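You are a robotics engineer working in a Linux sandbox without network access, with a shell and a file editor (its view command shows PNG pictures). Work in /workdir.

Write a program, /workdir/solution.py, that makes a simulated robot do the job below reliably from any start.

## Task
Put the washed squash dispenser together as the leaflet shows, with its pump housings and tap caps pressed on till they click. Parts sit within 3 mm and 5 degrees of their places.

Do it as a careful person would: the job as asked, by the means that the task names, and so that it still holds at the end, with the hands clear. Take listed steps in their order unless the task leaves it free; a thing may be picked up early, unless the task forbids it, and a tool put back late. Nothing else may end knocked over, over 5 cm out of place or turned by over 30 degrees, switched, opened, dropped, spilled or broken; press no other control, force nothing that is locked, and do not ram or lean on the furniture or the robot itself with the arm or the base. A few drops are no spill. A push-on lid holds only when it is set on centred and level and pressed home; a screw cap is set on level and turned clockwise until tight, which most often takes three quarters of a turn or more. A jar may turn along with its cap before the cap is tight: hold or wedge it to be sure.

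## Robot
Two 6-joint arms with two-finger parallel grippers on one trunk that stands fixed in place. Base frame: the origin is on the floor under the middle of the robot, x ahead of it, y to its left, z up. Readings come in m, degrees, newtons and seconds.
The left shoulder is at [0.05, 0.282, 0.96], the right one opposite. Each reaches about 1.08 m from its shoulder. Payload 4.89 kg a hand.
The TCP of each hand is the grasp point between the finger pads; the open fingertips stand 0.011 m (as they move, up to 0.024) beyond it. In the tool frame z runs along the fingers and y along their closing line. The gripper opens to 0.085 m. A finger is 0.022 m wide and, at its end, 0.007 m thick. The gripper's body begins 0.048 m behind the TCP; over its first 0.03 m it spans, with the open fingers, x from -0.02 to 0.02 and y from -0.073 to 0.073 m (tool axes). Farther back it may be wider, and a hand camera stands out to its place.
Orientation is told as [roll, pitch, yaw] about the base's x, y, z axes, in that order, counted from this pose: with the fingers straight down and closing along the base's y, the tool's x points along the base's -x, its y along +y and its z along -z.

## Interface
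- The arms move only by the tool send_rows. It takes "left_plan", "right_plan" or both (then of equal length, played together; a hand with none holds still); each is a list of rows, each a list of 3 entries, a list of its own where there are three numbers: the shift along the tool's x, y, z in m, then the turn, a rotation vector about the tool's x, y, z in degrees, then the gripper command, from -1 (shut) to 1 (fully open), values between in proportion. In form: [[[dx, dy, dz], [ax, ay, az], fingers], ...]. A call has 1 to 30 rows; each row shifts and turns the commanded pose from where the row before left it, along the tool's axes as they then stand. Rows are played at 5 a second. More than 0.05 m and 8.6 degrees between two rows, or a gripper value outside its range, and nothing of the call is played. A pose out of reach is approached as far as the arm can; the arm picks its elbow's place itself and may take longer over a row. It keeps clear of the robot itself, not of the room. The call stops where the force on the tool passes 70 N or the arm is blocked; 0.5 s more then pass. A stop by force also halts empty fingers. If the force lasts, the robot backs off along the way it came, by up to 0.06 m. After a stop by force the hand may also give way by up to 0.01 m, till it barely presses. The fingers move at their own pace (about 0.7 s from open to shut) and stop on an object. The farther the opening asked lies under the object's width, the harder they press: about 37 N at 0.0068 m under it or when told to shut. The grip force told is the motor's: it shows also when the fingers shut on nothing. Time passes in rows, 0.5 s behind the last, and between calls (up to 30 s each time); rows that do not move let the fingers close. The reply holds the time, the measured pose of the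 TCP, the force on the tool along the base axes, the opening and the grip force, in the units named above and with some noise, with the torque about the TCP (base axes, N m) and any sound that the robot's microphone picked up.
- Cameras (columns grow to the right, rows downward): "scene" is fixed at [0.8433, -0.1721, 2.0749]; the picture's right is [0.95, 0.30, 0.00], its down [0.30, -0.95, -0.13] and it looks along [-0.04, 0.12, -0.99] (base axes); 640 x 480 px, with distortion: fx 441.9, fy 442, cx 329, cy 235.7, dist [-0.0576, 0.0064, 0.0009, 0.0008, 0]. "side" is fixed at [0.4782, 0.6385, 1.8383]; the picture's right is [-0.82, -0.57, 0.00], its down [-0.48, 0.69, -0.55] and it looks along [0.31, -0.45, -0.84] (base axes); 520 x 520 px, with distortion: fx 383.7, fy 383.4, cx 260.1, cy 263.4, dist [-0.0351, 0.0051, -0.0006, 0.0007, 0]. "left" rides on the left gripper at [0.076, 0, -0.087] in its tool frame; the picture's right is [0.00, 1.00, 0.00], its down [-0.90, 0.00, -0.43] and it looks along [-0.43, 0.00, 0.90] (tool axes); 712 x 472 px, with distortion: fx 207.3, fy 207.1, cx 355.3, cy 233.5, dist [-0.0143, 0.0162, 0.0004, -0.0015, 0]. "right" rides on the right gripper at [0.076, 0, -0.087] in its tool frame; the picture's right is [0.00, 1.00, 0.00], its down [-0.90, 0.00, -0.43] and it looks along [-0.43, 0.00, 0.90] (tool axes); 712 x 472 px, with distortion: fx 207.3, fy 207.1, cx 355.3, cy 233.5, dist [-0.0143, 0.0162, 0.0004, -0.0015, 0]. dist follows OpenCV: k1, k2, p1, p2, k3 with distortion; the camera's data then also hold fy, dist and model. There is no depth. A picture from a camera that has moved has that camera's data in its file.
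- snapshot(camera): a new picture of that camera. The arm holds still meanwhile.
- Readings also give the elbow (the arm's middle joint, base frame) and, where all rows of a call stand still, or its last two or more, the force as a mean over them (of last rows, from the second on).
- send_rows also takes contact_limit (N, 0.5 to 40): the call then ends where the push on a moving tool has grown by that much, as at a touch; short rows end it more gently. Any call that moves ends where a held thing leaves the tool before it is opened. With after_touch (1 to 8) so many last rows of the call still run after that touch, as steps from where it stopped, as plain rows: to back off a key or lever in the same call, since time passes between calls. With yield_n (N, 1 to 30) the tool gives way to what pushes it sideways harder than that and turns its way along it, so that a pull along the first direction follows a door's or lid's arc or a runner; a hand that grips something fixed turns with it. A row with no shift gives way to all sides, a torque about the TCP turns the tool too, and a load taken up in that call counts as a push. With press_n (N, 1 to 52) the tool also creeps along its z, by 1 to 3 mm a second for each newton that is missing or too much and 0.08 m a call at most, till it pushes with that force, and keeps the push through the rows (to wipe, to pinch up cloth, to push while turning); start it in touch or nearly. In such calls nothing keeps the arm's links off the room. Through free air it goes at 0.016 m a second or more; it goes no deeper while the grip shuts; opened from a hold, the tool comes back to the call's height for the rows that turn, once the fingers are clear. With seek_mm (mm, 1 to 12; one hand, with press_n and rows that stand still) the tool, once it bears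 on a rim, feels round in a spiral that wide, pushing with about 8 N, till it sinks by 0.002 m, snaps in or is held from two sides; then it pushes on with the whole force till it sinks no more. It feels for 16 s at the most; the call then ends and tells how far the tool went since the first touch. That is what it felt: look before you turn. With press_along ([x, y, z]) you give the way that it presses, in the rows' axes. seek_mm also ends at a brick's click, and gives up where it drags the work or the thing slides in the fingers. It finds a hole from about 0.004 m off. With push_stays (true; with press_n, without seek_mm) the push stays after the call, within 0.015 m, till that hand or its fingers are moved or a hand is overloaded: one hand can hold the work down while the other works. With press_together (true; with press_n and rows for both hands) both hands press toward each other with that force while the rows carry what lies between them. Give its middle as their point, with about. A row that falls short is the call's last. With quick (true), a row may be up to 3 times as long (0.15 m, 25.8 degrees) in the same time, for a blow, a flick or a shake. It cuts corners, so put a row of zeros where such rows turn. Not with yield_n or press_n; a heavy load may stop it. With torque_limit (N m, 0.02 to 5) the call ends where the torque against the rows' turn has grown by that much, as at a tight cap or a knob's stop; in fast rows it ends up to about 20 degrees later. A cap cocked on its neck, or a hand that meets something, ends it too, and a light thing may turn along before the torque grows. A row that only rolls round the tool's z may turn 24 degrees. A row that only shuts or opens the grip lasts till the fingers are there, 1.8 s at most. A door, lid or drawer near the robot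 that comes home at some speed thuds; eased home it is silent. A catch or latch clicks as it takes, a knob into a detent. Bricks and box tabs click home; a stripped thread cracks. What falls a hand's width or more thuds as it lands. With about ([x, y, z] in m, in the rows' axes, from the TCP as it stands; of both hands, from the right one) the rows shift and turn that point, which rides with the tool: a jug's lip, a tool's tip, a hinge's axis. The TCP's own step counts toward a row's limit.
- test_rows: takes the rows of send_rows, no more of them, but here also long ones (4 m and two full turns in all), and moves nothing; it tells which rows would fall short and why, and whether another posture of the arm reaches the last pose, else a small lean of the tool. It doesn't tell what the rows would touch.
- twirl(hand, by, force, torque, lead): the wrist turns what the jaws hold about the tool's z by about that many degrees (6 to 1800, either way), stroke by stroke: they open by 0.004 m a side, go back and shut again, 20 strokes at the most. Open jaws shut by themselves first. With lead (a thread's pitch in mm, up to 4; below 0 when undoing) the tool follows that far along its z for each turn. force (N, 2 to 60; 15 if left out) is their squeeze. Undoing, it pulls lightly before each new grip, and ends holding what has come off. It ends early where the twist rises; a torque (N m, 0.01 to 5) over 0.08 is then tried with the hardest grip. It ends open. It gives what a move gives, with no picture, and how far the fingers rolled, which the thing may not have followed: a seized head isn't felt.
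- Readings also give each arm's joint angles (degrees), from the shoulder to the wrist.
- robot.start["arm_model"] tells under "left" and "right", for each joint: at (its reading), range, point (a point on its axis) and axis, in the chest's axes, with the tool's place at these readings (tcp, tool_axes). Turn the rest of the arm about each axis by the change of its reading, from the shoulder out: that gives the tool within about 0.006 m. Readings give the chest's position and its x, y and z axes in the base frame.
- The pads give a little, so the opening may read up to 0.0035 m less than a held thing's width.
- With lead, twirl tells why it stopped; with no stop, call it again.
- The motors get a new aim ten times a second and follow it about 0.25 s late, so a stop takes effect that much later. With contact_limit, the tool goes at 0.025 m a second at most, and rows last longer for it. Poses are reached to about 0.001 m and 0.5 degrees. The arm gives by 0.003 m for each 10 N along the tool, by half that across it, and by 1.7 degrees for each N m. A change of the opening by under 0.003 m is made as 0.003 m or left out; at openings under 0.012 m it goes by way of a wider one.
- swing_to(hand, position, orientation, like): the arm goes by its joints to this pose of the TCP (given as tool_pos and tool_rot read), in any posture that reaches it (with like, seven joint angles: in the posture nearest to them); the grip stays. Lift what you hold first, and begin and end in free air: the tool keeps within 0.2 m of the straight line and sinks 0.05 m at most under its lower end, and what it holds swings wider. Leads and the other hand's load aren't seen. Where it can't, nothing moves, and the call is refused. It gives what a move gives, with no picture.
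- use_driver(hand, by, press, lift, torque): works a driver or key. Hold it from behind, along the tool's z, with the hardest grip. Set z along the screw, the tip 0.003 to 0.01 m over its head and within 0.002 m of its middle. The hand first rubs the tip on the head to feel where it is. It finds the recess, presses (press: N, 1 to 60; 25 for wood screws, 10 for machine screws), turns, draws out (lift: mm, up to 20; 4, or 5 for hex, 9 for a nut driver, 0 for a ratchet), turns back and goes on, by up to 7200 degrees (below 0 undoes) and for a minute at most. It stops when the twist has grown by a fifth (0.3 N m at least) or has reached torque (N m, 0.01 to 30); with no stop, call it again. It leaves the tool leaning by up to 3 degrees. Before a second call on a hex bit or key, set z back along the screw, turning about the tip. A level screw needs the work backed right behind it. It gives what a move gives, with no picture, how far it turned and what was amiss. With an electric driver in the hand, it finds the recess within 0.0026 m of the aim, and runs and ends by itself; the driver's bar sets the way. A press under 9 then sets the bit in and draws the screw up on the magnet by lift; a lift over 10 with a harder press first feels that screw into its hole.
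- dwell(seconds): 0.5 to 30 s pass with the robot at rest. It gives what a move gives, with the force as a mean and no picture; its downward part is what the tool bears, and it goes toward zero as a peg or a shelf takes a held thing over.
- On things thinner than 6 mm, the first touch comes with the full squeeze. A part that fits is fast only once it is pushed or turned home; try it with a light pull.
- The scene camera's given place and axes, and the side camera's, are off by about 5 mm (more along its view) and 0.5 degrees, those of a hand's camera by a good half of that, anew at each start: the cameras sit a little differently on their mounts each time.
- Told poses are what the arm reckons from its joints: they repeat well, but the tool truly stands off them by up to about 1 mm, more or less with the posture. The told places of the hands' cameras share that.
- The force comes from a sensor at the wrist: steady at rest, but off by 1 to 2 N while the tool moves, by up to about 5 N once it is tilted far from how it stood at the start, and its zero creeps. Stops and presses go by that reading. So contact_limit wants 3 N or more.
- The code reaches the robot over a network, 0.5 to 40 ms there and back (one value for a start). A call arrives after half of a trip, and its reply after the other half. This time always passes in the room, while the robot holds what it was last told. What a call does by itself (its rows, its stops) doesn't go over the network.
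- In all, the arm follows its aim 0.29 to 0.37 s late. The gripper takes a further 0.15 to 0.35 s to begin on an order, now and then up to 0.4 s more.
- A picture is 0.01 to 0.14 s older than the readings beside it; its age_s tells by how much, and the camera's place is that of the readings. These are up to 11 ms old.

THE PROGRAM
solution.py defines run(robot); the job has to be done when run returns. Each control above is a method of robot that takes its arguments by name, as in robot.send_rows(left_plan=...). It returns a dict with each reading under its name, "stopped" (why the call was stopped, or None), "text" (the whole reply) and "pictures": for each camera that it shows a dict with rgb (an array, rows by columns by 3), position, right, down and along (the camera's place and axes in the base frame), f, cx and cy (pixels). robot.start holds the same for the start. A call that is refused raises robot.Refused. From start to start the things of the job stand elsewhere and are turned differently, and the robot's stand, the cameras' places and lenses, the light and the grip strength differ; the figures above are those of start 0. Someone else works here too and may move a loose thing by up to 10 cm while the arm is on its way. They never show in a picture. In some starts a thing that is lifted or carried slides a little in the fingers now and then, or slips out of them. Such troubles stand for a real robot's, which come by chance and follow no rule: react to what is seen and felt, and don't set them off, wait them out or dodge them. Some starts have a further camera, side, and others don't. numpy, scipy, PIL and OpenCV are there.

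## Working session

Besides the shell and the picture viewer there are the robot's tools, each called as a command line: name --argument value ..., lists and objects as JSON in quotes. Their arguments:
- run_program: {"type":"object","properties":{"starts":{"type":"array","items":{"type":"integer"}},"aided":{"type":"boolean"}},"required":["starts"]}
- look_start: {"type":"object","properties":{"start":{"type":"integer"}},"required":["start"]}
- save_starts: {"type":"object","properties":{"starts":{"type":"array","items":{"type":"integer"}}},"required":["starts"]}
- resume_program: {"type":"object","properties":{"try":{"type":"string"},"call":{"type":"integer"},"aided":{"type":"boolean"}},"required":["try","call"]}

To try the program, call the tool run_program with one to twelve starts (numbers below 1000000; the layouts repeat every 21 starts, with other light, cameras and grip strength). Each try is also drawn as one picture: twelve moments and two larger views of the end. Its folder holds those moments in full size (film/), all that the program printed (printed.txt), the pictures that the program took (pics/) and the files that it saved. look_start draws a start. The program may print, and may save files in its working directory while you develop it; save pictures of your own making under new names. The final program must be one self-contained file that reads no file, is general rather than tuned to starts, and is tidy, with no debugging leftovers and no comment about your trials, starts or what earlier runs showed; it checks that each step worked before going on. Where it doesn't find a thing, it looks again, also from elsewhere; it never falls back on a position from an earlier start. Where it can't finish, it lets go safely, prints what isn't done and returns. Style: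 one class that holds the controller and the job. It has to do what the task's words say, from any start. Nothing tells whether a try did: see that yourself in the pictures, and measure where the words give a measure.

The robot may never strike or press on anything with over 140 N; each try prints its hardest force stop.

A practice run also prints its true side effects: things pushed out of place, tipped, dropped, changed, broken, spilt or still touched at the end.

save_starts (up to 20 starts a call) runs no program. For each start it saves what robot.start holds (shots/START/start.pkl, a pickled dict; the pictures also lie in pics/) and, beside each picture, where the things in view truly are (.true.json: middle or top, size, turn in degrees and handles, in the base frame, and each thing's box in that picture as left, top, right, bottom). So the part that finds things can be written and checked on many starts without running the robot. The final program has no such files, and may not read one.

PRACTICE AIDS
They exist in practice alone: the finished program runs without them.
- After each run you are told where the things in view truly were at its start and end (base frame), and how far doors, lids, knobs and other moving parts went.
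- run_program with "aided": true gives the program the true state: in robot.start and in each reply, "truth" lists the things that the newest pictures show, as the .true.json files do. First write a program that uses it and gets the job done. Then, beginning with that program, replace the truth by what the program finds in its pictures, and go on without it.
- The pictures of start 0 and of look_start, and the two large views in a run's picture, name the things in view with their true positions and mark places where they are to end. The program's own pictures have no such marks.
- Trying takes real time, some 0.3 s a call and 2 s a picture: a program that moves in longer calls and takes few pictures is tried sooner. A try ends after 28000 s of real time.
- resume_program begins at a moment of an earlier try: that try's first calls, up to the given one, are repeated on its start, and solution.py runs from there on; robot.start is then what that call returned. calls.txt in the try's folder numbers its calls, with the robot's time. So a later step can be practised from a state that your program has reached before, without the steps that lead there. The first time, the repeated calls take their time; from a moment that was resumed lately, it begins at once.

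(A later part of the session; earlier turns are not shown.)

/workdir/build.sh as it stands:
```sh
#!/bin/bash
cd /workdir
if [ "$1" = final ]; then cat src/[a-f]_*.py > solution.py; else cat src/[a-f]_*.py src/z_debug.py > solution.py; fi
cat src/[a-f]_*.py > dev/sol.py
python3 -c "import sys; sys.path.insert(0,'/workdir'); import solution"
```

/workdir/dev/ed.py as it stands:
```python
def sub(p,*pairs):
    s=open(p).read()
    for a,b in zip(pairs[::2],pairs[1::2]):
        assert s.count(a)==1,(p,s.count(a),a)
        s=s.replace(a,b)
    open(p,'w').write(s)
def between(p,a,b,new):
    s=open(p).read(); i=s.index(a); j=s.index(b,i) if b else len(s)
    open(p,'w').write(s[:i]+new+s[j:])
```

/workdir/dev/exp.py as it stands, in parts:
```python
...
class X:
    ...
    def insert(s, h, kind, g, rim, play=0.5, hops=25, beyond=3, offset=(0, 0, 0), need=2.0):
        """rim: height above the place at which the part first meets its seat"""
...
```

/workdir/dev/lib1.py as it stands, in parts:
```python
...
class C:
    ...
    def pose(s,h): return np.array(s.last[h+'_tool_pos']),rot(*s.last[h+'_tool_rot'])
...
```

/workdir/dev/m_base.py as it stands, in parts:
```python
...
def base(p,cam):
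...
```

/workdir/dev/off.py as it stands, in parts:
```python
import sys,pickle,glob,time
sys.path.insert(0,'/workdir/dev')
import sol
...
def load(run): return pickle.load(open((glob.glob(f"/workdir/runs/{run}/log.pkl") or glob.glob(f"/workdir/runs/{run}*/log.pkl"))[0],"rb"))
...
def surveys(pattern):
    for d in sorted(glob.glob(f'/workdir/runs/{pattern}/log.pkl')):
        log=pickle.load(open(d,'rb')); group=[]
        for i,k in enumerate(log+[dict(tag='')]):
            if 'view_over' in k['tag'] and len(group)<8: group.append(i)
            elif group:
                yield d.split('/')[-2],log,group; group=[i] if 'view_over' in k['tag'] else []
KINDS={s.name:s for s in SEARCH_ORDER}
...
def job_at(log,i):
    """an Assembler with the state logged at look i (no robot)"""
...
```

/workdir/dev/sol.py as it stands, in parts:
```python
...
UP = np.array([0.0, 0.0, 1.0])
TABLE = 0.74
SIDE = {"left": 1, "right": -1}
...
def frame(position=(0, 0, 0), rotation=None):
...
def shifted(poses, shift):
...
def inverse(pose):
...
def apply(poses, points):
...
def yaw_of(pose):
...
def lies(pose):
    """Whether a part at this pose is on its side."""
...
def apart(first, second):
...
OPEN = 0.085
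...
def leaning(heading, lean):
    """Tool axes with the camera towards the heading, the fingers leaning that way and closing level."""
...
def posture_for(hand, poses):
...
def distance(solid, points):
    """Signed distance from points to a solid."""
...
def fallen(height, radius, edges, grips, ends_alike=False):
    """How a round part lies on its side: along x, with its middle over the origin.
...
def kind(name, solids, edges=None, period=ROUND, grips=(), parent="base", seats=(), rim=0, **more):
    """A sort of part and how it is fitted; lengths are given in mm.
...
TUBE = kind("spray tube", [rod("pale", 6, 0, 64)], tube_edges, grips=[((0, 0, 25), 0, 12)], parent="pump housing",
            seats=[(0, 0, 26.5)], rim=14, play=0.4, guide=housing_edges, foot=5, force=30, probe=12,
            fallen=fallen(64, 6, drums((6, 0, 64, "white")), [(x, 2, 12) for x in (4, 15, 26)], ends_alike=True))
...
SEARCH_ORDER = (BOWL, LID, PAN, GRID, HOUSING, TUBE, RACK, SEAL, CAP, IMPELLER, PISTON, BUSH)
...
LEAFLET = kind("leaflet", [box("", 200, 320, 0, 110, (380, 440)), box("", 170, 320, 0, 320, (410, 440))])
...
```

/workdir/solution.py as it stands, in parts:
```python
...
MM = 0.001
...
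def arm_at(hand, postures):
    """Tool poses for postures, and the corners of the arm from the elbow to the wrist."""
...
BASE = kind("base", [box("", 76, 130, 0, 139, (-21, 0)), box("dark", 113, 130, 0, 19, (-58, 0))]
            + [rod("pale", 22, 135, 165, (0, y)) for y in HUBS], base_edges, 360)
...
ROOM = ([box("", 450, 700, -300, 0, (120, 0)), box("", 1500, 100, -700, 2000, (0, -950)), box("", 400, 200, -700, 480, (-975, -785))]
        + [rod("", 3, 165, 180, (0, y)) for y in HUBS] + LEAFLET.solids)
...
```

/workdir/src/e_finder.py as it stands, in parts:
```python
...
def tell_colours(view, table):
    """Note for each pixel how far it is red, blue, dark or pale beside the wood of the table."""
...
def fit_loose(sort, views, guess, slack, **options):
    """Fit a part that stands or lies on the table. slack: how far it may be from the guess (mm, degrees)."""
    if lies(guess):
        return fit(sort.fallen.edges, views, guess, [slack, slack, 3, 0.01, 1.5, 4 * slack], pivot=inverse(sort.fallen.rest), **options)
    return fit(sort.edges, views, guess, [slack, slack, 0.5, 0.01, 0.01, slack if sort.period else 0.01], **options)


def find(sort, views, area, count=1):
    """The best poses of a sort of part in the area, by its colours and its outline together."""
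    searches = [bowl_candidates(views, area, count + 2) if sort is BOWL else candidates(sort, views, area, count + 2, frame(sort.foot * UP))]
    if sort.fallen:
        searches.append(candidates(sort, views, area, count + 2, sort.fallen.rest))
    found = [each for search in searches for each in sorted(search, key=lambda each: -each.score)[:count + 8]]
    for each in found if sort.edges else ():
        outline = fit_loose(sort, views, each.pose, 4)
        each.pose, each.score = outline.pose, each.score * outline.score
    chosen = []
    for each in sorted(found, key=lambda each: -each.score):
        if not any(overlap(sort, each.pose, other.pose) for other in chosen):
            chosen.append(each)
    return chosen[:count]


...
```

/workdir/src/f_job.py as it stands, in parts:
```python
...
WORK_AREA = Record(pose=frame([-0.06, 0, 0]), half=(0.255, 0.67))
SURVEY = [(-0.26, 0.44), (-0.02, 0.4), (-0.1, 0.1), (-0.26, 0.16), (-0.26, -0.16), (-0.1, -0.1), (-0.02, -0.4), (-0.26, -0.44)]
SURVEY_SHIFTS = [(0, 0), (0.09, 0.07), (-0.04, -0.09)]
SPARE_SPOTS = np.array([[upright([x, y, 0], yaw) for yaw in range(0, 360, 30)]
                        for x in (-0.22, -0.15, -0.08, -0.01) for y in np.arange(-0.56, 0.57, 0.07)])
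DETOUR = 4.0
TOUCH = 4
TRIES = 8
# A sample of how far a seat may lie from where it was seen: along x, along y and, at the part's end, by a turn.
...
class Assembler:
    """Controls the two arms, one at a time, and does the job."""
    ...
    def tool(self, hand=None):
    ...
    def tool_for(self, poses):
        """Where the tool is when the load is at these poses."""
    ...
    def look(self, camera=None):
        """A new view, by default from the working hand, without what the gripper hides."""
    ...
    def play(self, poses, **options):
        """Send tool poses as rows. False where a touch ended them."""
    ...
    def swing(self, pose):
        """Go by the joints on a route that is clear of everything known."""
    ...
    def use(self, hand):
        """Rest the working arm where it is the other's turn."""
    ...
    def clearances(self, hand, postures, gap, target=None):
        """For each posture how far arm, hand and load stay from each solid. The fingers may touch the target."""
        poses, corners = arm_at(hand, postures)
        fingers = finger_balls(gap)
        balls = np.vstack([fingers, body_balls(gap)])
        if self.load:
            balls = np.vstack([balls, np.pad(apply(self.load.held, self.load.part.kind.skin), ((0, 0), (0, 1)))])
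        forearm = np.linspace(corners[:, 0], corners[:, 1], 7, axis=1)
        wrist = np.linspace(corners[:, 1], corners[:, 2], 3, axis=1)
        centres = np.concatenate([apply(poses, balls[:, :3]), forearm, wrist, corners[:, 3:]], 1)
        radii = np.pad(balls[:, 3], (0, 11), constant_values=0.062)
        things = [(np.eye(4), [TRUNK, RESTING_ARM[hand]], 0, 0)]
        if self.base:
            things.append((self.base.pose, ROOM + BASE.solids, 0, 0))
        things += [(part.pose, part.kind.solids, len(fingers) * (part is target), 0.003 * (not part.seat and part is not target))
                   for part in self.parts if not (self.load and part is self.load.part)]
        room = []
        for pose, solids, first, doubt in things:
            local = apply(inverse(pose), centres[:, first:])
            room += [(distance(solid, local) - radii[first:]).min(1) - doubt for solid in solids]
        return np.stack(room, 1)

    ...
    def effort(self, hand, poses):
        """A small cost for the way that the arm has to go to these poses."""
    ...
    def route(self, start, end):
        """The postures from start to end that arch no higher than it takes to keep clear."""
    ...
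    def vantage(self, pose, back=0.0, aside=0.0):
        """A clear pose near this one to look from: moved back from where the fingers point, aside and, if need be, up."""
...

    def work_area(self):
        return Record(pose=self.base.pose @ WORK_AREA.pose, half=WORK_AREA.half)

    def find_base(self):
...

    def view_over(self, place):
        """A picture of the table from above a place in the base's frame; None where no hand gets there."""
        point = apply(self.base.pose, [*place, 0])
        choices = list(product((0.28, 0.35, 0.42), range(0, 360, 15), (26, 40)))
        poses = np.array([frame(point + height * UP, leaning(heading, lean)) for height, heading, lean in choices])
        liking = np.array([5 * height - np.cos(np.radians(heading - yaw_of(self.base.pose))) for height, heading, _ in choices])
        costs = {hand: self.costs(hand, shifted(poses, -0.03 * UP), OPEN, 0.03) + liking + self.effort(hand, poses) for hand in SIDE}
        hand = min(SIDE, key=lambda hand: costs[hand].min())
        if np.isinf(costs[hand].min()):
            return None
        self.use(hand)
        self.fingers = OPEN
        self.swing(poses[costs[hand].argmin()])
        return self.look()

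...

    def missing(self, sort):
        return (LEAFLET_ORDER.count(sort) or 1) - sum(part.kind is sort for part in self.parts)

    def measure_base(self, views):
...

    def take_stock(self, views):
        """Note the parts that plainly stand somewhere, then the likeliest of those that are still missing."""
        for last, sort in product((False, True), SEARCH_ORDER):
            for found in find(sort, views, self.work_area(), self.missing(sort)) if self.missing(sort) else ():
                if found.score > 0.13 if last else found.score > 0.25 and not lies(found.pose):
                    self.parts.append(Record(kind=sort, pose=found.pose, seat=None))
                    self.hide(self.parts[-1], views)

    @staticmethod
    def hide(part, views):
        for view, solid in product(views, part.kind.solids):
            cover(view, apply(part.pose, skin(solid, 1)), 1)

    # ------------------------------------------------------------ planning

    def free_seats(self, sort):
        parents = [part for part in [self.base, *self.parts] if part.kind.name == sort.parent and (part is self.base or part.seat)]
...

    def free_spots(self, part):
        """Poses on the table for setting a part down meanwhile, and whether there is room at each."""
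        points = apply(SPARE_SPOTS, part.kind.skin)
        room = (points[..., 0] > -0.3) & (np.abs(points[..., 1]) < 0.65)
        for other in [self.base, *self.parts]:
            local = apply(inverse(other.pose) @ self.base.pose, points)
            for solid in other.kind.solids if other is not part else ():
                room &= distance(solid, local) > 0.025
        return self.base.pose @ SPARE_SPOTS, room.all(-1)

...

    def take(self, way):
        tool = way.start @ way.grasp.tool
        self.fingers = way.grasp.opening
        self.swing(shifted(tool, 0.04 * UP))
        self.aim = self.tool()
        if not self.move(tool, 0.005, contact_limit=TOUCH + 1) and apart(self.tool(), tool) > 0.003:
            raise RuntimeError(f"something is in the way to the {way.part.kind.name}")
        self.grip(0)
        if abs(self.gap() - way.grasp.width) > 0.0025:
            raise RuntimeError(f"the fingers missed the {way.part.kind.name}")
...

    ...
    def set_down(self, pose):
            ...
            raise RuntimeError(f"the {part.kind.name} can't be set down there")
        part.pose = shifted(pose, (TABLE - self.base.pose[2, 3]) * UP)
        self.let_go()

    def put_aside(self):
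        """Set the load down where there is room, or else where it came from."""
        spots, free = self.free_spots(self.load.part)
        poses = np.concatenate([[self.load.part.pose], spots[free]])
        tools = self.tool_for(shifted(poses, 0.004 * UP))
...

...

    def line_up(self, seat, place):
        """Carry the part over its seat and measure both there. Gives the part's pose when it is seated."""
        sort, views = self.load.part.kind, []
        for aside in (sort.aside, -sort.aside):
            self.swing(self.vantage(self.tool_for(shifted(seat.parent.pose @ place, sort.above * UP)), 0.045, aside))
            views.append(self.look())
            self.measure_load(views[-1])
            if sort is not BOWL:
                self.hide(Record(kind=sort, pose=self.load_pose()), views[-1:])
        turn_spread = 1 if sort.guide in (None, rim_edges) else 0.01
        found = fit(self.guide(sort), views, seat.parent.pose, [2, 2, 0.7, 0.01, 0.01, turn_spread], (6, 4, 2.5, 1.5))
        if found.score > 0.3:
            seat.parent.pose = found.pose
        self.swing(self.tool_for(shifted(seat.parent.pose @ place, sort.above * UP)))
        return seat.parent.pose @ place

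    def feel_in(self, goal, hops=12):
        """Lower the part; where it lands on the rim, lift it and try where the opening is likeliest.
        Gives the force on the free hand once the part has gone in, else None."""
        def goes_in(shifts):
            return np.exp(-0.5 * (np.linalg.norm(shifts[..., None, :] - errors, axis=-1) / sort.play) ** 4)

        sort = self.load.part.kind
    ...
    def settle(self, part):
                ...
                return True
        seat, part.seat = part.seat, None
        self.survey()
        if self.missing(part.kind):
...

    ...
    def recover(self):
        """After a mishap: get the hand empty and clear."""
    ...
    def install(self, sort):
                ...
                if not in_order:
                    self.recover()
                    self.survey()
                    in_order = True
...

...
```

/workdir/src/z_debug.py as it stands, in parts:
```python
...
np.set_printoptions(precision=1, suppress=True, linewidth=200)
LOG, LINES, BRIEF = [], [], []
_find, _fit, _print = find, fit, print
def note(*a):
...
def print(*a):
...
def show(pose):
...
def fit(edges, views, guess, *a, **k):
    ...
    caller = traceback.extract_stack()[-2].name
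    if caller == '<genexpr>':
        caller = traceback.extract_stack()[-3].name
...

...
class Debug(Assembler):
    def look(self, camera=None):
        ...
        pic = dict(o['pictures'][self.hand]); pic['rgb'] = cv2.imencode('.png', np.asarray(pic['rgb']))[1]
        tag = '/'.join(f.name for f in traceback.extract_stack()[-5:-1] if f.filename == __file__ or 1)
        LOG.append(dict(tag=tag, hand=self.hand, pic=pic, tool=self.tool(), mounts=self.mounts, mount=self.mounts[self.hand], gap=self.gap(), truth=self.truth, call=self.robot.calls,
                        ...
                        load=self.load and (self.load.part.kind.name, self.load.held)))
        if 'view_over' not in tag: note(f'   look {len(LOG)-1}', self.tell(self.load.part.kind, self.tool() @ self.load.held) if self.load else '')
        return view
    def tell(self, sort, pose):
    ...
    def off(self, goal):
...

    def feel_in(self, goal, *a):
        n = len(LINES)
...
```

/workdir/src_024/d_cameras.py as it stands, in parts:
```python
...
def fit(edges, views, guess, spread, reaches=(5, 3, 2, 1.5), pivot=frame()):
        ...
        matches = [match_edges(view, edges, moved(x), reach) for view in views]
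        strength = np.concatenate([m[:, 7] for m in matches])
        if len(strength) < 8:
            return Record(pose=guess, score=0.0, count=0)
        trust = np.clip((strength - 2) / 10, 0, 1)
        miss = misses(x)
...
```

```bash
cd /workdir && cat > /tmp/e.py <<'E'
import sys; sys.path.insert(0,'/workdir/dev')
from ed import *
p='src/e_finder.py'
sub(p,'''def find(sort, views, area, count=1):''','''def find(sort, views, area, count=1, fallen_too=False):''',
'''    if sort.fallen:
        searches''','''    if sort.fallen and fallen_too:
        searches''',
'''    if lies(guess):
        return fit(sort.fallen.edges, views, guess, [slack, slack, 3, 0.01, 1.5, 4 * slack], pivot=inverse(sort.fallen.rest), **options)
    return fit(sort.edges, views, guess, [slack, slack, 0.5, 0.01, 0.01, slack if sort.period else 0.01], **options)
''','''    if not lies(guess):
        return fit(sort.edges, views, guess, [slack, slack, 0.5, 0.01, 0.01, slack if sort.period else 0.01], **options)
    underside = inverse(sort.fallen.rest)
    found = fit(sort.fallen.edges, views, guess, [slack, slack, 3, 0.01, 1, 4 * slack], pivot=underside, **options)
    found.pose = shifted(found.pose, max(0, TABLE - (found.pose @ underside)[2, 3]) * UP)
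    return found
''')
p='src/f_job.py'
sub(p,'''SURVEY = [(-0.26, 0.44), (-0.02, 0.4), (-0.1, 0.1), (-0.26, 0.16), (-0.26, -0.16), (-0.1, -0.1), (-0.02, -0.4), (-0.26, -0.44)]
SURVEY_SHIFTS = [(0, 0), (0.09, 0.07), (-0.04, -0.09)]
''','''SURVEY = [(-0.3, 0.44), (-0.02, 0.4), (-0.1, 0.1), (-0.3, 0.16), (-0.3, -0.16), (-0.1, -0.1), (-0.02, -0.4), (-0.3, -0.44)]
SURVEY_SHIFTS = [(0, 0), (-0.05, -0.09), (0.04, 0.08)]
LEAST_SCORES = (0.25, 0.2, 0.12)
CLOSE_UPS = [(-0.04, 0.05), (-0.1, 0), (-0.04, -0.05)]
''','TRIES = 8','TRIES = 12',
'''        part.pose = shifted(pose, (TABLE - self.base.pose[2, 3]) * UP)
''','''        part.pose = pose
''',
'''        spots, free = self.free_spots(self.load.part)
        poses = np''','''        spots, free = self.free_spots(self.load.part)
        poses = np''',
'''        seat, part.seat = part.seat, None
        self.survey()''','''        seat, part.seat = part.seat, None
        self.survey(part.kind)''',
'''                    self.recover()
                    self.survey()''','''                    self.recover()
                    self.survey(sort)''')
between(p,'    def view_over(self, place):','    def missing(self, sort):','''    def view_over(self, place, lowest):
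        """A picture of the table from above a place in the base's frame; None where no hand gets there."""
        point = apply(self.base.pose, [*place, lowest])
        choices = list(product((0, 0.07, 0.14), range(0, 360, 15), (26, 40)))
        poses = np.array([frame(point + height * UP, leaning(heading, lean)) for height, heading, lean in choices])
        liking = np.array([5 * height - np.cos(np.radians(heading - yaw_of(self.base.pose))) for height, heading, _ in choices])
        costs = {hand: self.costs(hand, shifted(poses, -0.03 * UP), OPEN, 0.03) + liking + self.effort(hand, poses) for hand in SIDE}
        hand = min(SIDE, key=lambda hand: costs[hand].min())
        if np.isinf(costs[hand].min()):
            return None
        self.use(hand)
        self.fingers = OPEN
        self.swing(poses[costs[hand].argmin()])
        return self.look()

    def views_over(self, places, lowest):
        return [view for place in places if (view := self.view_over(place, lowest))]

    def survey(self, upset=None):
        """Look the table over and note where the base and the loose parts are; again from elsewhere while one is missing.

        upset: the sort of which one may have fallen over. At last that is supposed of every sort."""
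        views = []
        for least in LEAST_SCORES:
            self.parts = [part for part in self.parts if part.seat]
            shift = SURVEY_SHIFTS[self.surveys % len(SURVEY_SHIFTS)]
            self.surveys += 1
            views += self.views_over(np.add(SURVEY[::SIDE[self.hand]], shift), 0.28)
            self.measure_base(views)
            self.take_stock(views, least, SEARCH_ORDER if least == LEAST_SCORES[-1] else [upset])
            if not any(self.missing(sort) for sort in SEARCH_ORDER):
                return

''')
between(p,'    def take_stock(self, views):','    @staticmethod','''    def take_stock(self, views, least, upset):
        """Note the loose parts that score at least so much; each hides its place from the search for the others."""
        views = [Record(**{**vars(view), "free": view.free.copy()}) for view in views]
        for view in views:
            tell_colours(view, self.work_area())
        for part in [self.base, Record(kind=LEAFLET, pose=self.base.pose), *self.parts]:
            self.hide(part, views)
        for sort in filter(self.missing, SEARCH_ORDER):
            for found in find(sort, views, self.work_area(), self.missing(sort), sort in upset):
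                if found.score > least:
                    self.parts.append(Record(kind=sort, pose=found.pose, seat=None))
                    self.hide(self.parts[-1], views)

''')
between(p,'    def free_spots(self, part):','    def take(self, way):','''    def free_spots(self, part, rest=frame()):
        """Poses on the table for setting a part down meanwhile, and whether there is room at each."""
        points = apply(SPARE_SPOTS @ rest, part.kind.skin)
        room = (points[..., 0] > -0.3) & (np.abs(points[..., 1]) < 0.65)
        for other in [self.base, *self.parts]:
            local = apply(inverse(other.pose) @ self.base.pose, points)
            for solid in other.kind.solids if other is not part else ():
                room &= distance(solid, local) > 0.025
        return self.base.pose @ SPARE_SPOTS @ rest, room.all(-1)

    def grasp_costs(self, grasps, poses, height, target=None, lift=0.0):
        """Costs and wrist rolls by hand, grasp and pose of the part. lift: how far over the poses it may be let go."""
        tools = shifted(poses, lift * UP) @ np.array([grasp.tool for grasp in grasps])[:, None]
        openings = np.array([grasp.opening for grasp in grasps])
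        costs = np.zeros((2, *tools.shape[:2]))
        for (index, hand), opening in product(enumerate(SIDE), set(openings)):
            costs[index, openings == opening] = self.costs(hand, tools[openings == opening], opening, height, target)
        costs += np.array([grasp.cost for grasp in grasps])[:, None]
        rolls = np.array([posture_for(hand, tools)[..., 5] for hand in SIDE])
        return Record(grasps=grasps, poses=poses, tools=tools, costs=costs, rolls=rolls)

    def ways_to_take(self, part):
        shape = part.kind.fallen if lies(part.pose) else part.kind
        starts = self.grasp_costs(shape.grasps, part.pose @ shape.turns, 0.05, part)
        starts.costs += [self.effort(hand, starts.tools) for hand in SIDE]
        return starts

    @staticmethod
    def cheapest(part, starts, ends, extra, seat=None):
        """The cheapest way to take a part from one of its starting poses to one of the ends."""
        roll = np.abs(starts.rolls[..., None] - ends.rolls[:, :, None])
        total = starts.costs[..., None] + (ends.costs + extra)[:, :, None] + 0.003 * roll
        total[roll > (190 if part.kind.heavy else 360)] = np.inf
        if np.isinf(total.min(initial=np.inf)):
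            return Record(cost=np.inf)
        hand, grasp, start, end = np.unravel_index(total.argmin(), total.shape)
        return Record(cost=total.min(), part=part, hand=list(SIDE)[hand], grasp=starts.grasps[grasp],
                      start=starts.poses[start], end=ends.poses[end], seat=seat)

    def by_way_of_the_table(self, part, starts, seats):
        """The first leg for a part that has to be stood on the table and gripped anew to get to a seat."""
        spots, free = self.free_spots(part)
        ends = self.grasp_costs(part.kind.grasps, spots[free], 0.06, part)
        alike = min(len(part.kind.turns), spots.shape[1])
        last_leg = np.min([seat.costs.min(-1, keepdims=True) for seat in seats], 0)
        for _ in range(2):
            onward = np.full(free.shape, np.inf)
            onward[free] = (ends.costs + last_leg).min((0, 1)) + DETOUR
            onward = np.tile(onward.reshape(len(spots), alike, -1).min(1), alike)[free]
            last_leg = np.minimum(last_leg, (ends.costs + onward).min(-1, keepdims=True, initial=np.inf))
        if lies(part.pose):
            return self.stand_up(part, starts, self.grasp_costs(starts.grasps, spots[free], 0.06, part, 0.003), onward)
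        return self.cheapest(part, starts, ends, onward)

    def stand_up(self, part, starts, ends, onward):
        """The first leg for a part on its side: to stand it up, or else to lay it where that can be done."""
        way = self.cheapest(part, starts, ends, onward)
        if way.cost > 4 * DETOUR:
            spots, free = self.free_spots(part, part.kind.fallen.rest)
            laid = self.grasp_costs(starts.grasps, spots[free], 0.06, part)
            onward = (laid.costs + (ends.costs + onward).min(-1, keepdims=True, initial=np.inf)).min((0, 1)) + 2 * DETOUR
            way = min(way, self.cheapest(part, starts, laid, onward), key=lambda way: way.cost)
        return way

    def plan(self, sort):
        """Which part of this sort to take next, with which hand and grasp, and where to."""
        loose = [(part, self.ways_to_take(part)) for part in self.parts if part.kind is sort and not part.seat]
        if not loose:
            raise RuntimeError(f"no {sort.name} is to be seen")
        seats = self.free_seats(sort)
        ends = [self.grasp_costs(sort.grasps, seat.parent.pose @ seat.place @ sort.turns, sort.above, lift=0.004) for seat in seats]
        ways = [self.cheapest(part, start, end, 4 * apart(part.pose, end.poses[0]) ** 2, seat)
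                for part, start in loose if not lies(part.pose) for seat, end in zip(seats, ends)]
        if all(way.cost > 3 * DETOUR for way in ways):
            ways += [self.by_way_of_the_table(part, start, ends) for part, start in loose]
        best = min(ways, key=lambda way: way.cost)
        if np.isinf(best.cost):
            raise RuntimeError(f"no hand gets the {sort.name} to its place")
        return best

    # ------------------------------------------------------------ taking a part

    def approach(self, sort):
        """Go over the next part and see that it is where it was. Gives the plan for it."""
        seen = None
        for _ in range(4):
            way = self.plan(sort)
            if way.part is seen and (way.hand == self.hand or lies(way.start)):
                break
            if lies(way.start):
                middle = (inverse(self.base.pose) @ way.start @ inverse(sort.fallen.rest))[:2, 3]
                views = self.views_over(middle + CLOSE_UPS, 0.1)
            else:
                self.use(way.hand)
                self.fingers = way.grasp.opening
                self.swing(self.vantage(shifted(way.start @ way.grasp.tool, 0.055 * UP), back=0.035))
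                views = [self.look()]
            found = fit_loose(sort, views, way.start, 3, reaches=(8, 5, 3, 2, 1.5))
            if found.score < 0.4 or apart(found.pose, way.start) > 0.01:
                raise RuntimeError(f"the {sort.name} isn't where it was")
            seen, way.start, way.part.pose = way.part, found.pose, found.pose
        return way

''')
sub(p,'''        tool = way.start @ way.grasp.tool
        self.fingers''','''        tool = way.start @ way.grasp.tool
        self.use(way.hand)
        self.fingers''')
sub('src/d_cameras.py','''        strength = np.concatenate([m[:, 7] for m in matches])
        if len(strength) < 8:
            return Record(pose=guess, score=0.0, count=0)
''','''        if sum(map(len, matches)) < 8:
            return Record(pose=guess, score=0.0, count=0)
        strength = np.concatenate([m[:, 7] for m in matches])
''')
sub('src/z_debug.py',"""if 'view_over' not in tag:""","""if 'survey' not in tag:""","""traceback.extract_stack()[-5:-1] if f.filename == __file__ or 1)""","""traceback.extract_stack()[-6:-1] if f.name != '<listcomp>')""",
"""    if caller == '<genexpr>':""","""    if caller == 'fit_loose': caller = traceback.extract_stack()[-3].name
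    if caller == '<genexpr>':""")
sub('dev/off.py',"if 'view_over' in k['tag'] and len(group)<8","if 'survey' in k['tag'] and len(group)<8","group=[i] if 'view_over' in k['tag'] else []","group=[i] if 'survey' in k['tag'] else []")
E
python3 /tmp/e.py && ./build.sh && cat > /tmp/a.py <<'E'
import sys; sys.path.insert(0,'/workdir/dev')
from off import *
for run,i0 in (('024_start15',76),('024_start10',86)):
    log=load(run); g=list(range(i0,i0+8)); j=job_at(log,g[-1]); j.load=None; j.parts=[p for p in j.parts if p.seat]
    t=time.time(); j.take_stock([view(log[i]) for i in g],0.25,[TUBE]); print(time.time()-t,[s.name for s in SEARCH_ORDER if j.missing(s)])
    for p in j.parts:
        if p.kind is TUBE and not p.seat: print(show(p.pose@inverse(TUBE.fallen.rest)))
    t=time.time(); w=j.plan(TUBE); print(time.time()-t,w.cost,w.hand,show(w.start@w.grasp.tool),'->',show(w.end),show(w.end@w.grasp.tool))
    pickle.dump((j.base.pose,[(p.kind.name,p.pose,bool(p.seat)) for p in j.parts]),open(f'/tmp/{run}.pkl','wb'))
E
python3 /tmp/a.py
```

```text
6.472172021865845 ['tap piston']
[ 771. -310.  740.] [-0.  -0.3 44.7]
2.0514800548553467 5.986165350532649 right [ 780.6 -300.5  767.9] [-180.   -39.7 -135.3] -> [680.6  69.2 738.5] [-0.  -0.  60.2] [669.7  50.2 784.1] [-180.    50.  -119.8]
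6.774531602859497 []
[ 674.2 -402.6  744. ] [ 0.   0.1 18. ]
1.7411565780639648 6.271719334281303 right [ 706.2 -392.2  772.6] [ 180.   -32.1 -162. ] -> [ 679.3 -208.2  739.5] [-0.  -0.  29.6] [ 659.6 -219.3  805.1] [-180.    58.  -150.4]
```

```bash
cd /workdir && cat > /tmp/e.py <<'E'
import sys; sys.path.insert(0,'/workdir/dev')
from ed import *
p='src/f_job.py'
sub(p,'''    def work_area(self):
        return Record(pose=self.base.pose @ WORK_AREA.pose, half=WORK_AREA.half)
''','''    def table(self):
        """The base's frame at the table's own height."""
        return shifted(self.base.pose, (TABLE - self.base.pose[2, 3]) * UP)

    def work_area(self):
        return Record(pose=self.table() @ WORK_AREA.pose, half=WORK_AREA.half)
''','''            things.append((self.base.pose, ROOM + BASE.solids, 0, 0))''','''            things.append((self.table(), ROOM + BASE.solids, 0, 0))''',
'''        points = apply(SPARE_SPOTS @ rest, part.kind.skin)
''','''        points = apply(SPARE_SPOTS @ rest, part.kind.skin)
''','inverse(other.pose) @ self.base.pose, points)','inverse(other.pose) @ self.table(), points)',
'return self.base.pose @ SPARE_SPOTS @ rest, room.all(-1)','return self.table() @ SPARE_SPOTS @ rest, room.all(-1)')
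sub('src/z_debug.py','''    def feel_in(self, goal, *a):''','''    def line_up(self, seat, place):
        sort = self.load.part.kind
        if DROP.get(sort.name.split()[-1], 0) > 0 and not getattr(self, 'just', False):
            DROP[sort.name.split()[-1]] -= 1
            self.just = True
            goal = self.vantage(self.tool_for(shifted(seat.parent.pose @ place, sort.above * UP)), 0.045, sort.aside)
            poses = list(arm_at(self.hand, self.route(posture_for(self.hand, self.tool()), posture_for(self.hand, goal)))[0])
            n = 1 + int(self.reply['clock'] * 10) % max(1, min(6, len(poses) - 6))
            self.aim = self.tool(); self.play(poses[:n])
            self.fingers, self.load = self.load.grasp.width + 0.02, None
            self.play(poses[n:n + 3])
            BRIEF.append('DROP')
            raise RuntimeError(f'dropped {sort.name} on purpose')
        self.just = False
        return Assembler.line_up(self, seat, place)

    def approach(self, sort):
        way = Assembler.approach(self, sort)
        if lies(way.start): BRIEF.append('L')
        return way

    def feel_in(self, goal, *a):''','LOG, LINES, BRIEF = [], [], []','LOG, LINES, BRIEF, DROP = [], [], [], {}',
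'''        if 'survey' not in tag: note(f'   look {len(LOG)-1}', self.tell(self.load.part.kind, self.tool() @ self.load.held) if self.load else '')''',
'''        if 'survey' not in tag: note(f'   look {len(LOG)-1}', self.tell(self.load.part.kind, self.tool() @ self.load.held) if self.load else '')
        odd = [f"{t['name']} {np.array(t['centre'])/MM} tilt {t['tilt']} yaw {t['yaw']}" for t in self.truth or [] if t['tilt'] > 8]
        if odd and odd != getattr(self, 'odd', 0): note('   TILTED', len(LOG) - 1, odd)
        self.odd = odd or getattr(self, 'odd', 0)''')
E
python3 /tmp/e.py && ./build.sh && echo "DROP.update(bush=2, housing=1, tube=2, piston=2, cap=2)" >> solution.py
```

```text
(no output)
```

run_program --starts '[7,11,13,18]' --aided true

```text
start 7: the program ran to its end; ended at 2189 s after 855 calls; force stops 0; side effects: sd bush0 on the floor; picture: runs/025_start7/film.png
truly, at the start (base frame, m): drip pan middle [0.636, 0.003, 0.751], turned -91.0 degrees; drip grid middle [0.637, 0.325, 0.755], turned -87.0 degrees; bowl seal middle [0.799, 0.487, 0.745], turned 171.0 degrees; pump bush middle [0.619, -0.175, 0.747], turned 80.0 degrees; impeller middle [0.692, -0.215, 0.746], turned -52.0 degrees; spray tube middle [0.67, -0.411, 0.777], turned -100.0 degrees; dispenser bowl middle [0.94, 0.245, 0.808], turned -93.0 degrees; tap piston middle [0.598, -0.339, 0.762], turned 144.0 degrees; bowl lid middle [0.967, 0.443, 0.755], turned 125.0 degrees; bowl seal middle [0.731, 0.381, 0.745], turned -12.0 degrees; pump bush middle [0.762, -0.361, 0.747], turned -31.0 degrees; impeller middle [0.775, -0.436, 0.746], turned 4.0 degrees; spray tube middle [0.661, -0.46, 0.777], turned -100.0 degrees; dispenser bowl middle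 [0.897, -0.251, 0.808], turned -88.0 degrees; tap piston middle [0.757, -0.488, 0.762], turned -49.0 degrees; bowl lid middle [0.891, -0.425, 0.755], turned -165.0 degrees
truly, at the end (base frame, m): drip pan middle [0.768, 0.0, 0.763], turned -90.0 degrees; drip grid middle [0.768, 0.0, 0.771], turned 89.0 degrees; bowl seal middle [0.9, -0.063, 0.88], turned 125.0 degrees; pump bush middle [0.116, -0.308, 0.007], turned 24.0 degrees; impeller middle [0.692, -0.215, 0.746], turned -52.0 degrees; spray tube middle [0.67, -0.411, 0.777], turned -100.0 degrees; dispenser bowl middle [0.94, 0.245, 0.808], turned -93.0 degrees; tap piston middle [0.598, -0.339, 0.762], turned 144.0 degrees; bowl lid middle [0.967, 0.443, 0.755], turned 125.0 degrees; bowl seal middle [0.9, 0.063, 0.88], turned -26.0 degrees; pump bush middle [0.9, -0.063, 0.912], turned -54.0 degrees; impeller middle [0.775, -0.436, 0.746], turned 4.0 degrees; spray tube middle [0.661, -0.46, 0.777], turned -100.0 degrees; dispenser bowl middle [0.897, -0.251, 0.808], turned -88.0 degrees; tap piston middle [0.757, -0.488, 0.762], turned -49.0 degrees; bowl lid middle [0.891, -0.425, 0.755], turned -165.0 degrees
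trying again: dropped pump bush on purpose
trying again: the pump bush isn't where it was
trying again: no pump bush is to be seen
trying again: no pump bush is to be seen
trying again: no pump bush is to be seen
trying again: the pump bush isn't where it was
trying again: no pump bush is to be seen
trying again: no pump bush is to be seen
trying again: no pump bush is to be seen
trying again: the pump bush isn't where it was
trying again: no pump bush is to be seen
trying again: no pump bush is to be seen
solution.py:151: RuntimeWarning: invalid value encountered in sqrt
  return np.array([pan, min(out, np.sqrt((STRETCH - 0.01) ** 2 - (up + height) ** 2)), up + height, *wrist])
trying again: no pump bush is to be seen
stopped: the pump bush couldn't be fitted; not done: pump bush, impeller, impeller, pump housing, pump housing, spray tube, spray tube, dispenser bowl, dispenser bowl, tap piston, tap piston, tap cap, tap cap, bowl lid, bowl lid
pan grid seal seal DROP bush 2019s

start 11: the program ran to its end; ended at 1007 s after 486 calls; force stops 0; side effects: none; picture: runs/025_start11/film.png
truly, at the start (base frame, m): drip pan middle [0.65, -0.039, 0.751], turned 108.0 degrees; drip grid middle [0.648, 0.282, 0.755], turned -86.0 degrees; bowl seal middle [0.828, 0.533, 0.745], turned 150.0 degrees; pump bush middle [0.746, -0.541, 0.747], turned -18.0 degrees; impeller middle [0.728, -0.204, 0.746], turned 151.0 degrees; spray tube middle [0.641, -0.307, 0.777], turned -89.0 degrees; dispenser bowl middle [0.87, 0.231, 0.808], turned -90.0 degrees; tap piston middle [0.772, -0.343, 0.762], turned -143.0 degrees; bowl lid middle [0.986, 0.438, 0.755], turned 165.0 degrees; bowl seal middle [0.661, 0.451, 0.745], turned 128.0 degrees; pump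 bush middle [0.835, -0.348, 0.747], turned -146.0 degrees; impeller middle [0.771, -0.395, 0.746], turned -56.0 degrees; spray tube middle [0.642, -0.357, 0.777], turned -89.0 degrees; dispenser bowl middle [0.993, -0.242, 0.808], turned -92.0 degrees; tap piston middle [0.737, -0.458, 0.762], turned 77.0 degrees; bowl lid middle [0.982, -0.451, 0.755], turned -141.0 degrees
truly, at the end (base frame, m): drip pan middle [0.769, 0.0, 0.763], turned -90.0 degrees; drip grid middle [0.768, 0.0, 0.771], turned 90.0 degrees; bowl seal middle [0.899, -0.063, 0.88], turned 112.0 degrees; pump bush middle [0.9, -0.063, 0.912], turned 10.0 degrees; impeller middle [0.728, -0.204, 0.746], turned 151.0 degrees; spray tube middle [0.641, -0.307, 0.777], turned -89.0 degrees; dispenser bowl middle [0.87, 0.231, 0.808], turned -90.0 degrees; tap piston middle [0.772, -0.343, 0.762], turned -143.0 degrees; bowl lid middle [0.986, 0.438, 0.755], turned 165.0 degrees; bowl seal middle [0.9, 0.063, 0.88], turned 96.0 degrees; impeller middle [0.771, -0.395, 0.746], turned -56.0 degrees; spray tube middle [0.642, -0.357, 0.777], turned -89.0 degrees; dispenser bowl middle [0.993, -0.242, 0.808], turned -92.0 degrees; tap piston middle [0.737, -0.458, 0.762], turned 77.0 degrees; bowl lid middle [0.982, -0.451, 0.755], turned -141.0 degrees; pump housing middle [0.821, 0.355, 0.76], turned 62.0 degrees
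trying again: dropped pump bush on purpose
trying again: no hand gets the pump bush to its place
trying again: no hand gets the pump bush to its place
trying again: no hand gets the pump bush to its place
trying again: no hand gets the pump bush to its place
trying again: no hand gets the pump bush to its place
trying again: no hand gets the pump bush to its place
trying again: no hand gets the pump bush to its place
trying again: no hand gets the pump bush to its place
trying again: no hand gets the pump bush to its place
trying again: no hand gets the pump bush to its place
trying again: no hand gets the pump bush to its place
trying again: no hand gets the pump bush to its place
stopped: the pump bush couldn't be fitted; not done: pump bush, impeller, impeller, pump housing, pump housing, spray tube, spray tube, dispenser bowl, dispenser bowl, tap piston, tap piston, tap cap, tap cap, bowl lid, bowl lid
pan grid seal seal DROP bush 867s

start 13: the program ran to its end; ended at 2216 s after 845 calls; force stops 0; side effects: none; picture: runs/025_start13/film.png
truly, at the start (base frame, m): drip pan middle [0.677, 0.061, 0.751], turned -94.0 degrees; drip grid middle [0.645, 0.516, 0.755], turned -78.0 degrees; bowl seal middle [0.746, 0.463, 0.745], turned -96.0 degrees; pump bush middle [0.655, -0.152, 0.747], turned 164.0 degrees; impeller middle [0.713, -0.213, 0.746], turned -153.0 degrees; spray tube middle [0.641, -0.333, 0.777], turned -92.0 degrees; dispenser bowl middle [0.889, 0.297, 0.808], turned 69.0 degrees; tap piston middle [0.677, -0.282, 0.762], turned -159.0 degrees; bowl lid middle [0.9, 0.513, 0.755], turned -97.0 degrees; bowl seal middle [0.75, 0.598, 0.745], turned -12.0 degrees; pump bush middle [0.864, -0.332, 0.747], turned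 43.0 degrees; impeller middle [0.669, -0.467, 0.746], turned 31.0 degrees; spray tube middle [0.64, -0.383, 0.777], turned -92.0 degrees; dispenser bowl middle [0.874, -0.205, 0.808], turned -92.0 degrees; tap piston middle [0.635, -0.09, 0.762], turned 110.0 degrees; bowl lid middle [1.01, -0.449, 0.755], turned 55.0 degrees
truly, at the end (base frame, m): drip pan middle [0.768, 0.049, 0.763], turned 90.0 degrees; drip grid middle [0.767, 0.051, 0.771], turned 90.0 degrees; bowl seal middle [0.9, 0.113, 0.88], turned -116.0 degrees; pump bush middle [0.771, -0.002, 0.781], turned 132.0 degrees; impeller middle [0.713, -0.213, 0.746], turned -153.0 degrees; spray tube middle [0.641, -0.333, 0.777], turned -92.0 degrees; dispenser bowl middle [0.889, 0.297, 0.808], turned 69.0 degrees; tap piston middle [0.677, -0.282, 0.762], turned -159.0 degrees; bowl lid middle [0.9, 0.513, 0.755], turned -97.0 degrees; bowl seal middle [0.9, -0.014, 0.88], turned -54.0 degrees; pump bush middle [0.9, -0.013, 0.912], turned 62.0 degrees; impeller middle [0.669, -0.467, 0.746], turned 31.0 degrees; spray tube middle [0.64, -0.383, 0.777], turned -92.0 degrees; dispenser bowl middle [0.867, -0.156, 0.808], turned -83.0 degrees; tap piston middle [0.635, -0.09, 0.762], turned 110.0 degrees; bowl lid middle [1.01, -0.449, 0.755], turned 55.0 degrees
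trying again: dropped pump bush on purpose
trying again: there is no clear way for the arm
trying again: there is no clear way for the arm
trying again: the pump bush slipped out of the fingers
trying again: dropped pump bush on purpose
trying again: no pump bush is to be seen
trying again: no pump bush is to be seen
trying again: no pump bush is to be seen
trying again: no pump bush is to be seen
trying again: no pump bush is to be seen
trying again: no pump bush is to be seen
trying again: no pump bush is to be seen
trying again: no pump bush is to be seen
trying again: no hand gets the pump bush to its place
stopped: the pump bush couldn't be fitted; not done: pump bush, impeller, impeller, pump housing, pump housing, spray tube, spray tube, dispenser bowl, dispenser bowl, tap piston, tap piston, tap cap, tap cap, bowl lid, bowl lid
pan grid seal seal DROP bush L L DROP 1962s

start 18: the program ran to its end; ended at 1920 s after 662 calls; force stops 0; side effects: none; picture: runs/025_start18/film.png
truly, at the start (base frame, m): drip pan middle [0.658, -0.067, 0.751], turned -76.0 degrees; drip grid middle [0.633, 0.242, 0.755], turned -91.0 degrees; bowl seal middle [0.758, 0.461, 0.745], turned -6.0 degrees; pump bush middle [0.713, -0.217, 0.747], turned -9.0 degrees; impeller middle [0.737, -0.32, 0.746], turned -124.0 degrees; spray tube middle [0.643, -0.454, 0.777], turned -78.0 degrees; dispenser bowl middle [0.926, 0.179, 0.808], turned -97.0 degrees; tap piston middle [0.715, -0.436, 0.762], turned 107.0 degrees; bowl lid middle [0.892, 0.375, 0.755], turned -16.0 degrees; bowl seal middle [0.764, 0.351, 0.745], turned 179.0 degrees; pump bush middle [0.637, -0.388, 0.747], turned -40.0 degrees; impeller middle [0.636, -0.281, 0.746],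 turned -131.0 degrees; spray tube middle [0.654, -0.503, 0.777], turned -78.0 degrees; dispenser bowl middle [0.972, -0.301, 0.808], turned -70.0 degrees; tap piston middle [0.73, -0.401, 0.762], turned -165.0 degrees; bowl lid middle [0.932, -0.493, 0.755], turned -115.0 degrees
truly, at the end (base frame, m): drip pan middle [0.768, -0.05, 0.763], turned -90.0 degrees; drip grid middle [0.633, 0.242, 0.755], turned -91.0 degrees; bowl seal middle [0.758, 0.461, 0.745], turned -6.0 degrees; pump bush middle [0.713, -0.217, 0.747], turned -9.0 degrees; impeller middle [0.737, -0.32, 0.746], turned -124.0 degrees; spray tube middle [0.643, -0.454, 0.777], turned -78.0 degrees; dispenser bowl middle [0.926, 0.179, 0.808], turned -97.0 degrees; tap piston middle [0.715, -0.436, 0.762], turned 107.0 degrees; bowl lid middle [0.892, 0.375, 0.755], turned -16.0 degrees; bowl seal middle [0.764, 0.351, 0.745], turned 179.0 degrees; pump bush middle [0.637, -0.388, 0.747], turned -40.0 degrees; impeller middle [0.636, -0.281, 0.746], turned -131.0 degrees; spray tube middle [0.654, -0.503, 0.777], turned -78.0 degrees; dispenser bowl middle [0.972, -0.301, 0.808], turned -70.0 degrees; tap piston middle [0.73, -0.401, 0.762], turned -165.0 degrees; bowl lid middle [0.932, -0.493, 0.755], turned -115.0 degrees
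trying again: the drip pan slipped out of the fingers
trying again: something is in the way to the drip pan
trying again: something is in the way to the drip pan
trying again: no drip pan is to be seen
trying again: no drip pan is to be seen
trying again: something is in the way to the drip pan
trying again: something is in the way to the drip pan
trying again: no drip pan is to be seen
trying again: no drip pan is to be seen
trying again: no drip pan is to be seen
trying again: no drip pan is to be seen
trying again: no drip pan is to be seen
stopped: the drip pan couldn't be fitted; not done: drip pan, drip grid, bowl seal, bowl seal, pump bush, pump bush, impeller, impeller, pump housing, pump housing, spray tube, spray tube, dispenser bowl, dispenser bowl, tap piston, tap piston, tap cap, tap cap, bowl lid, bowl lid
 1851s
```

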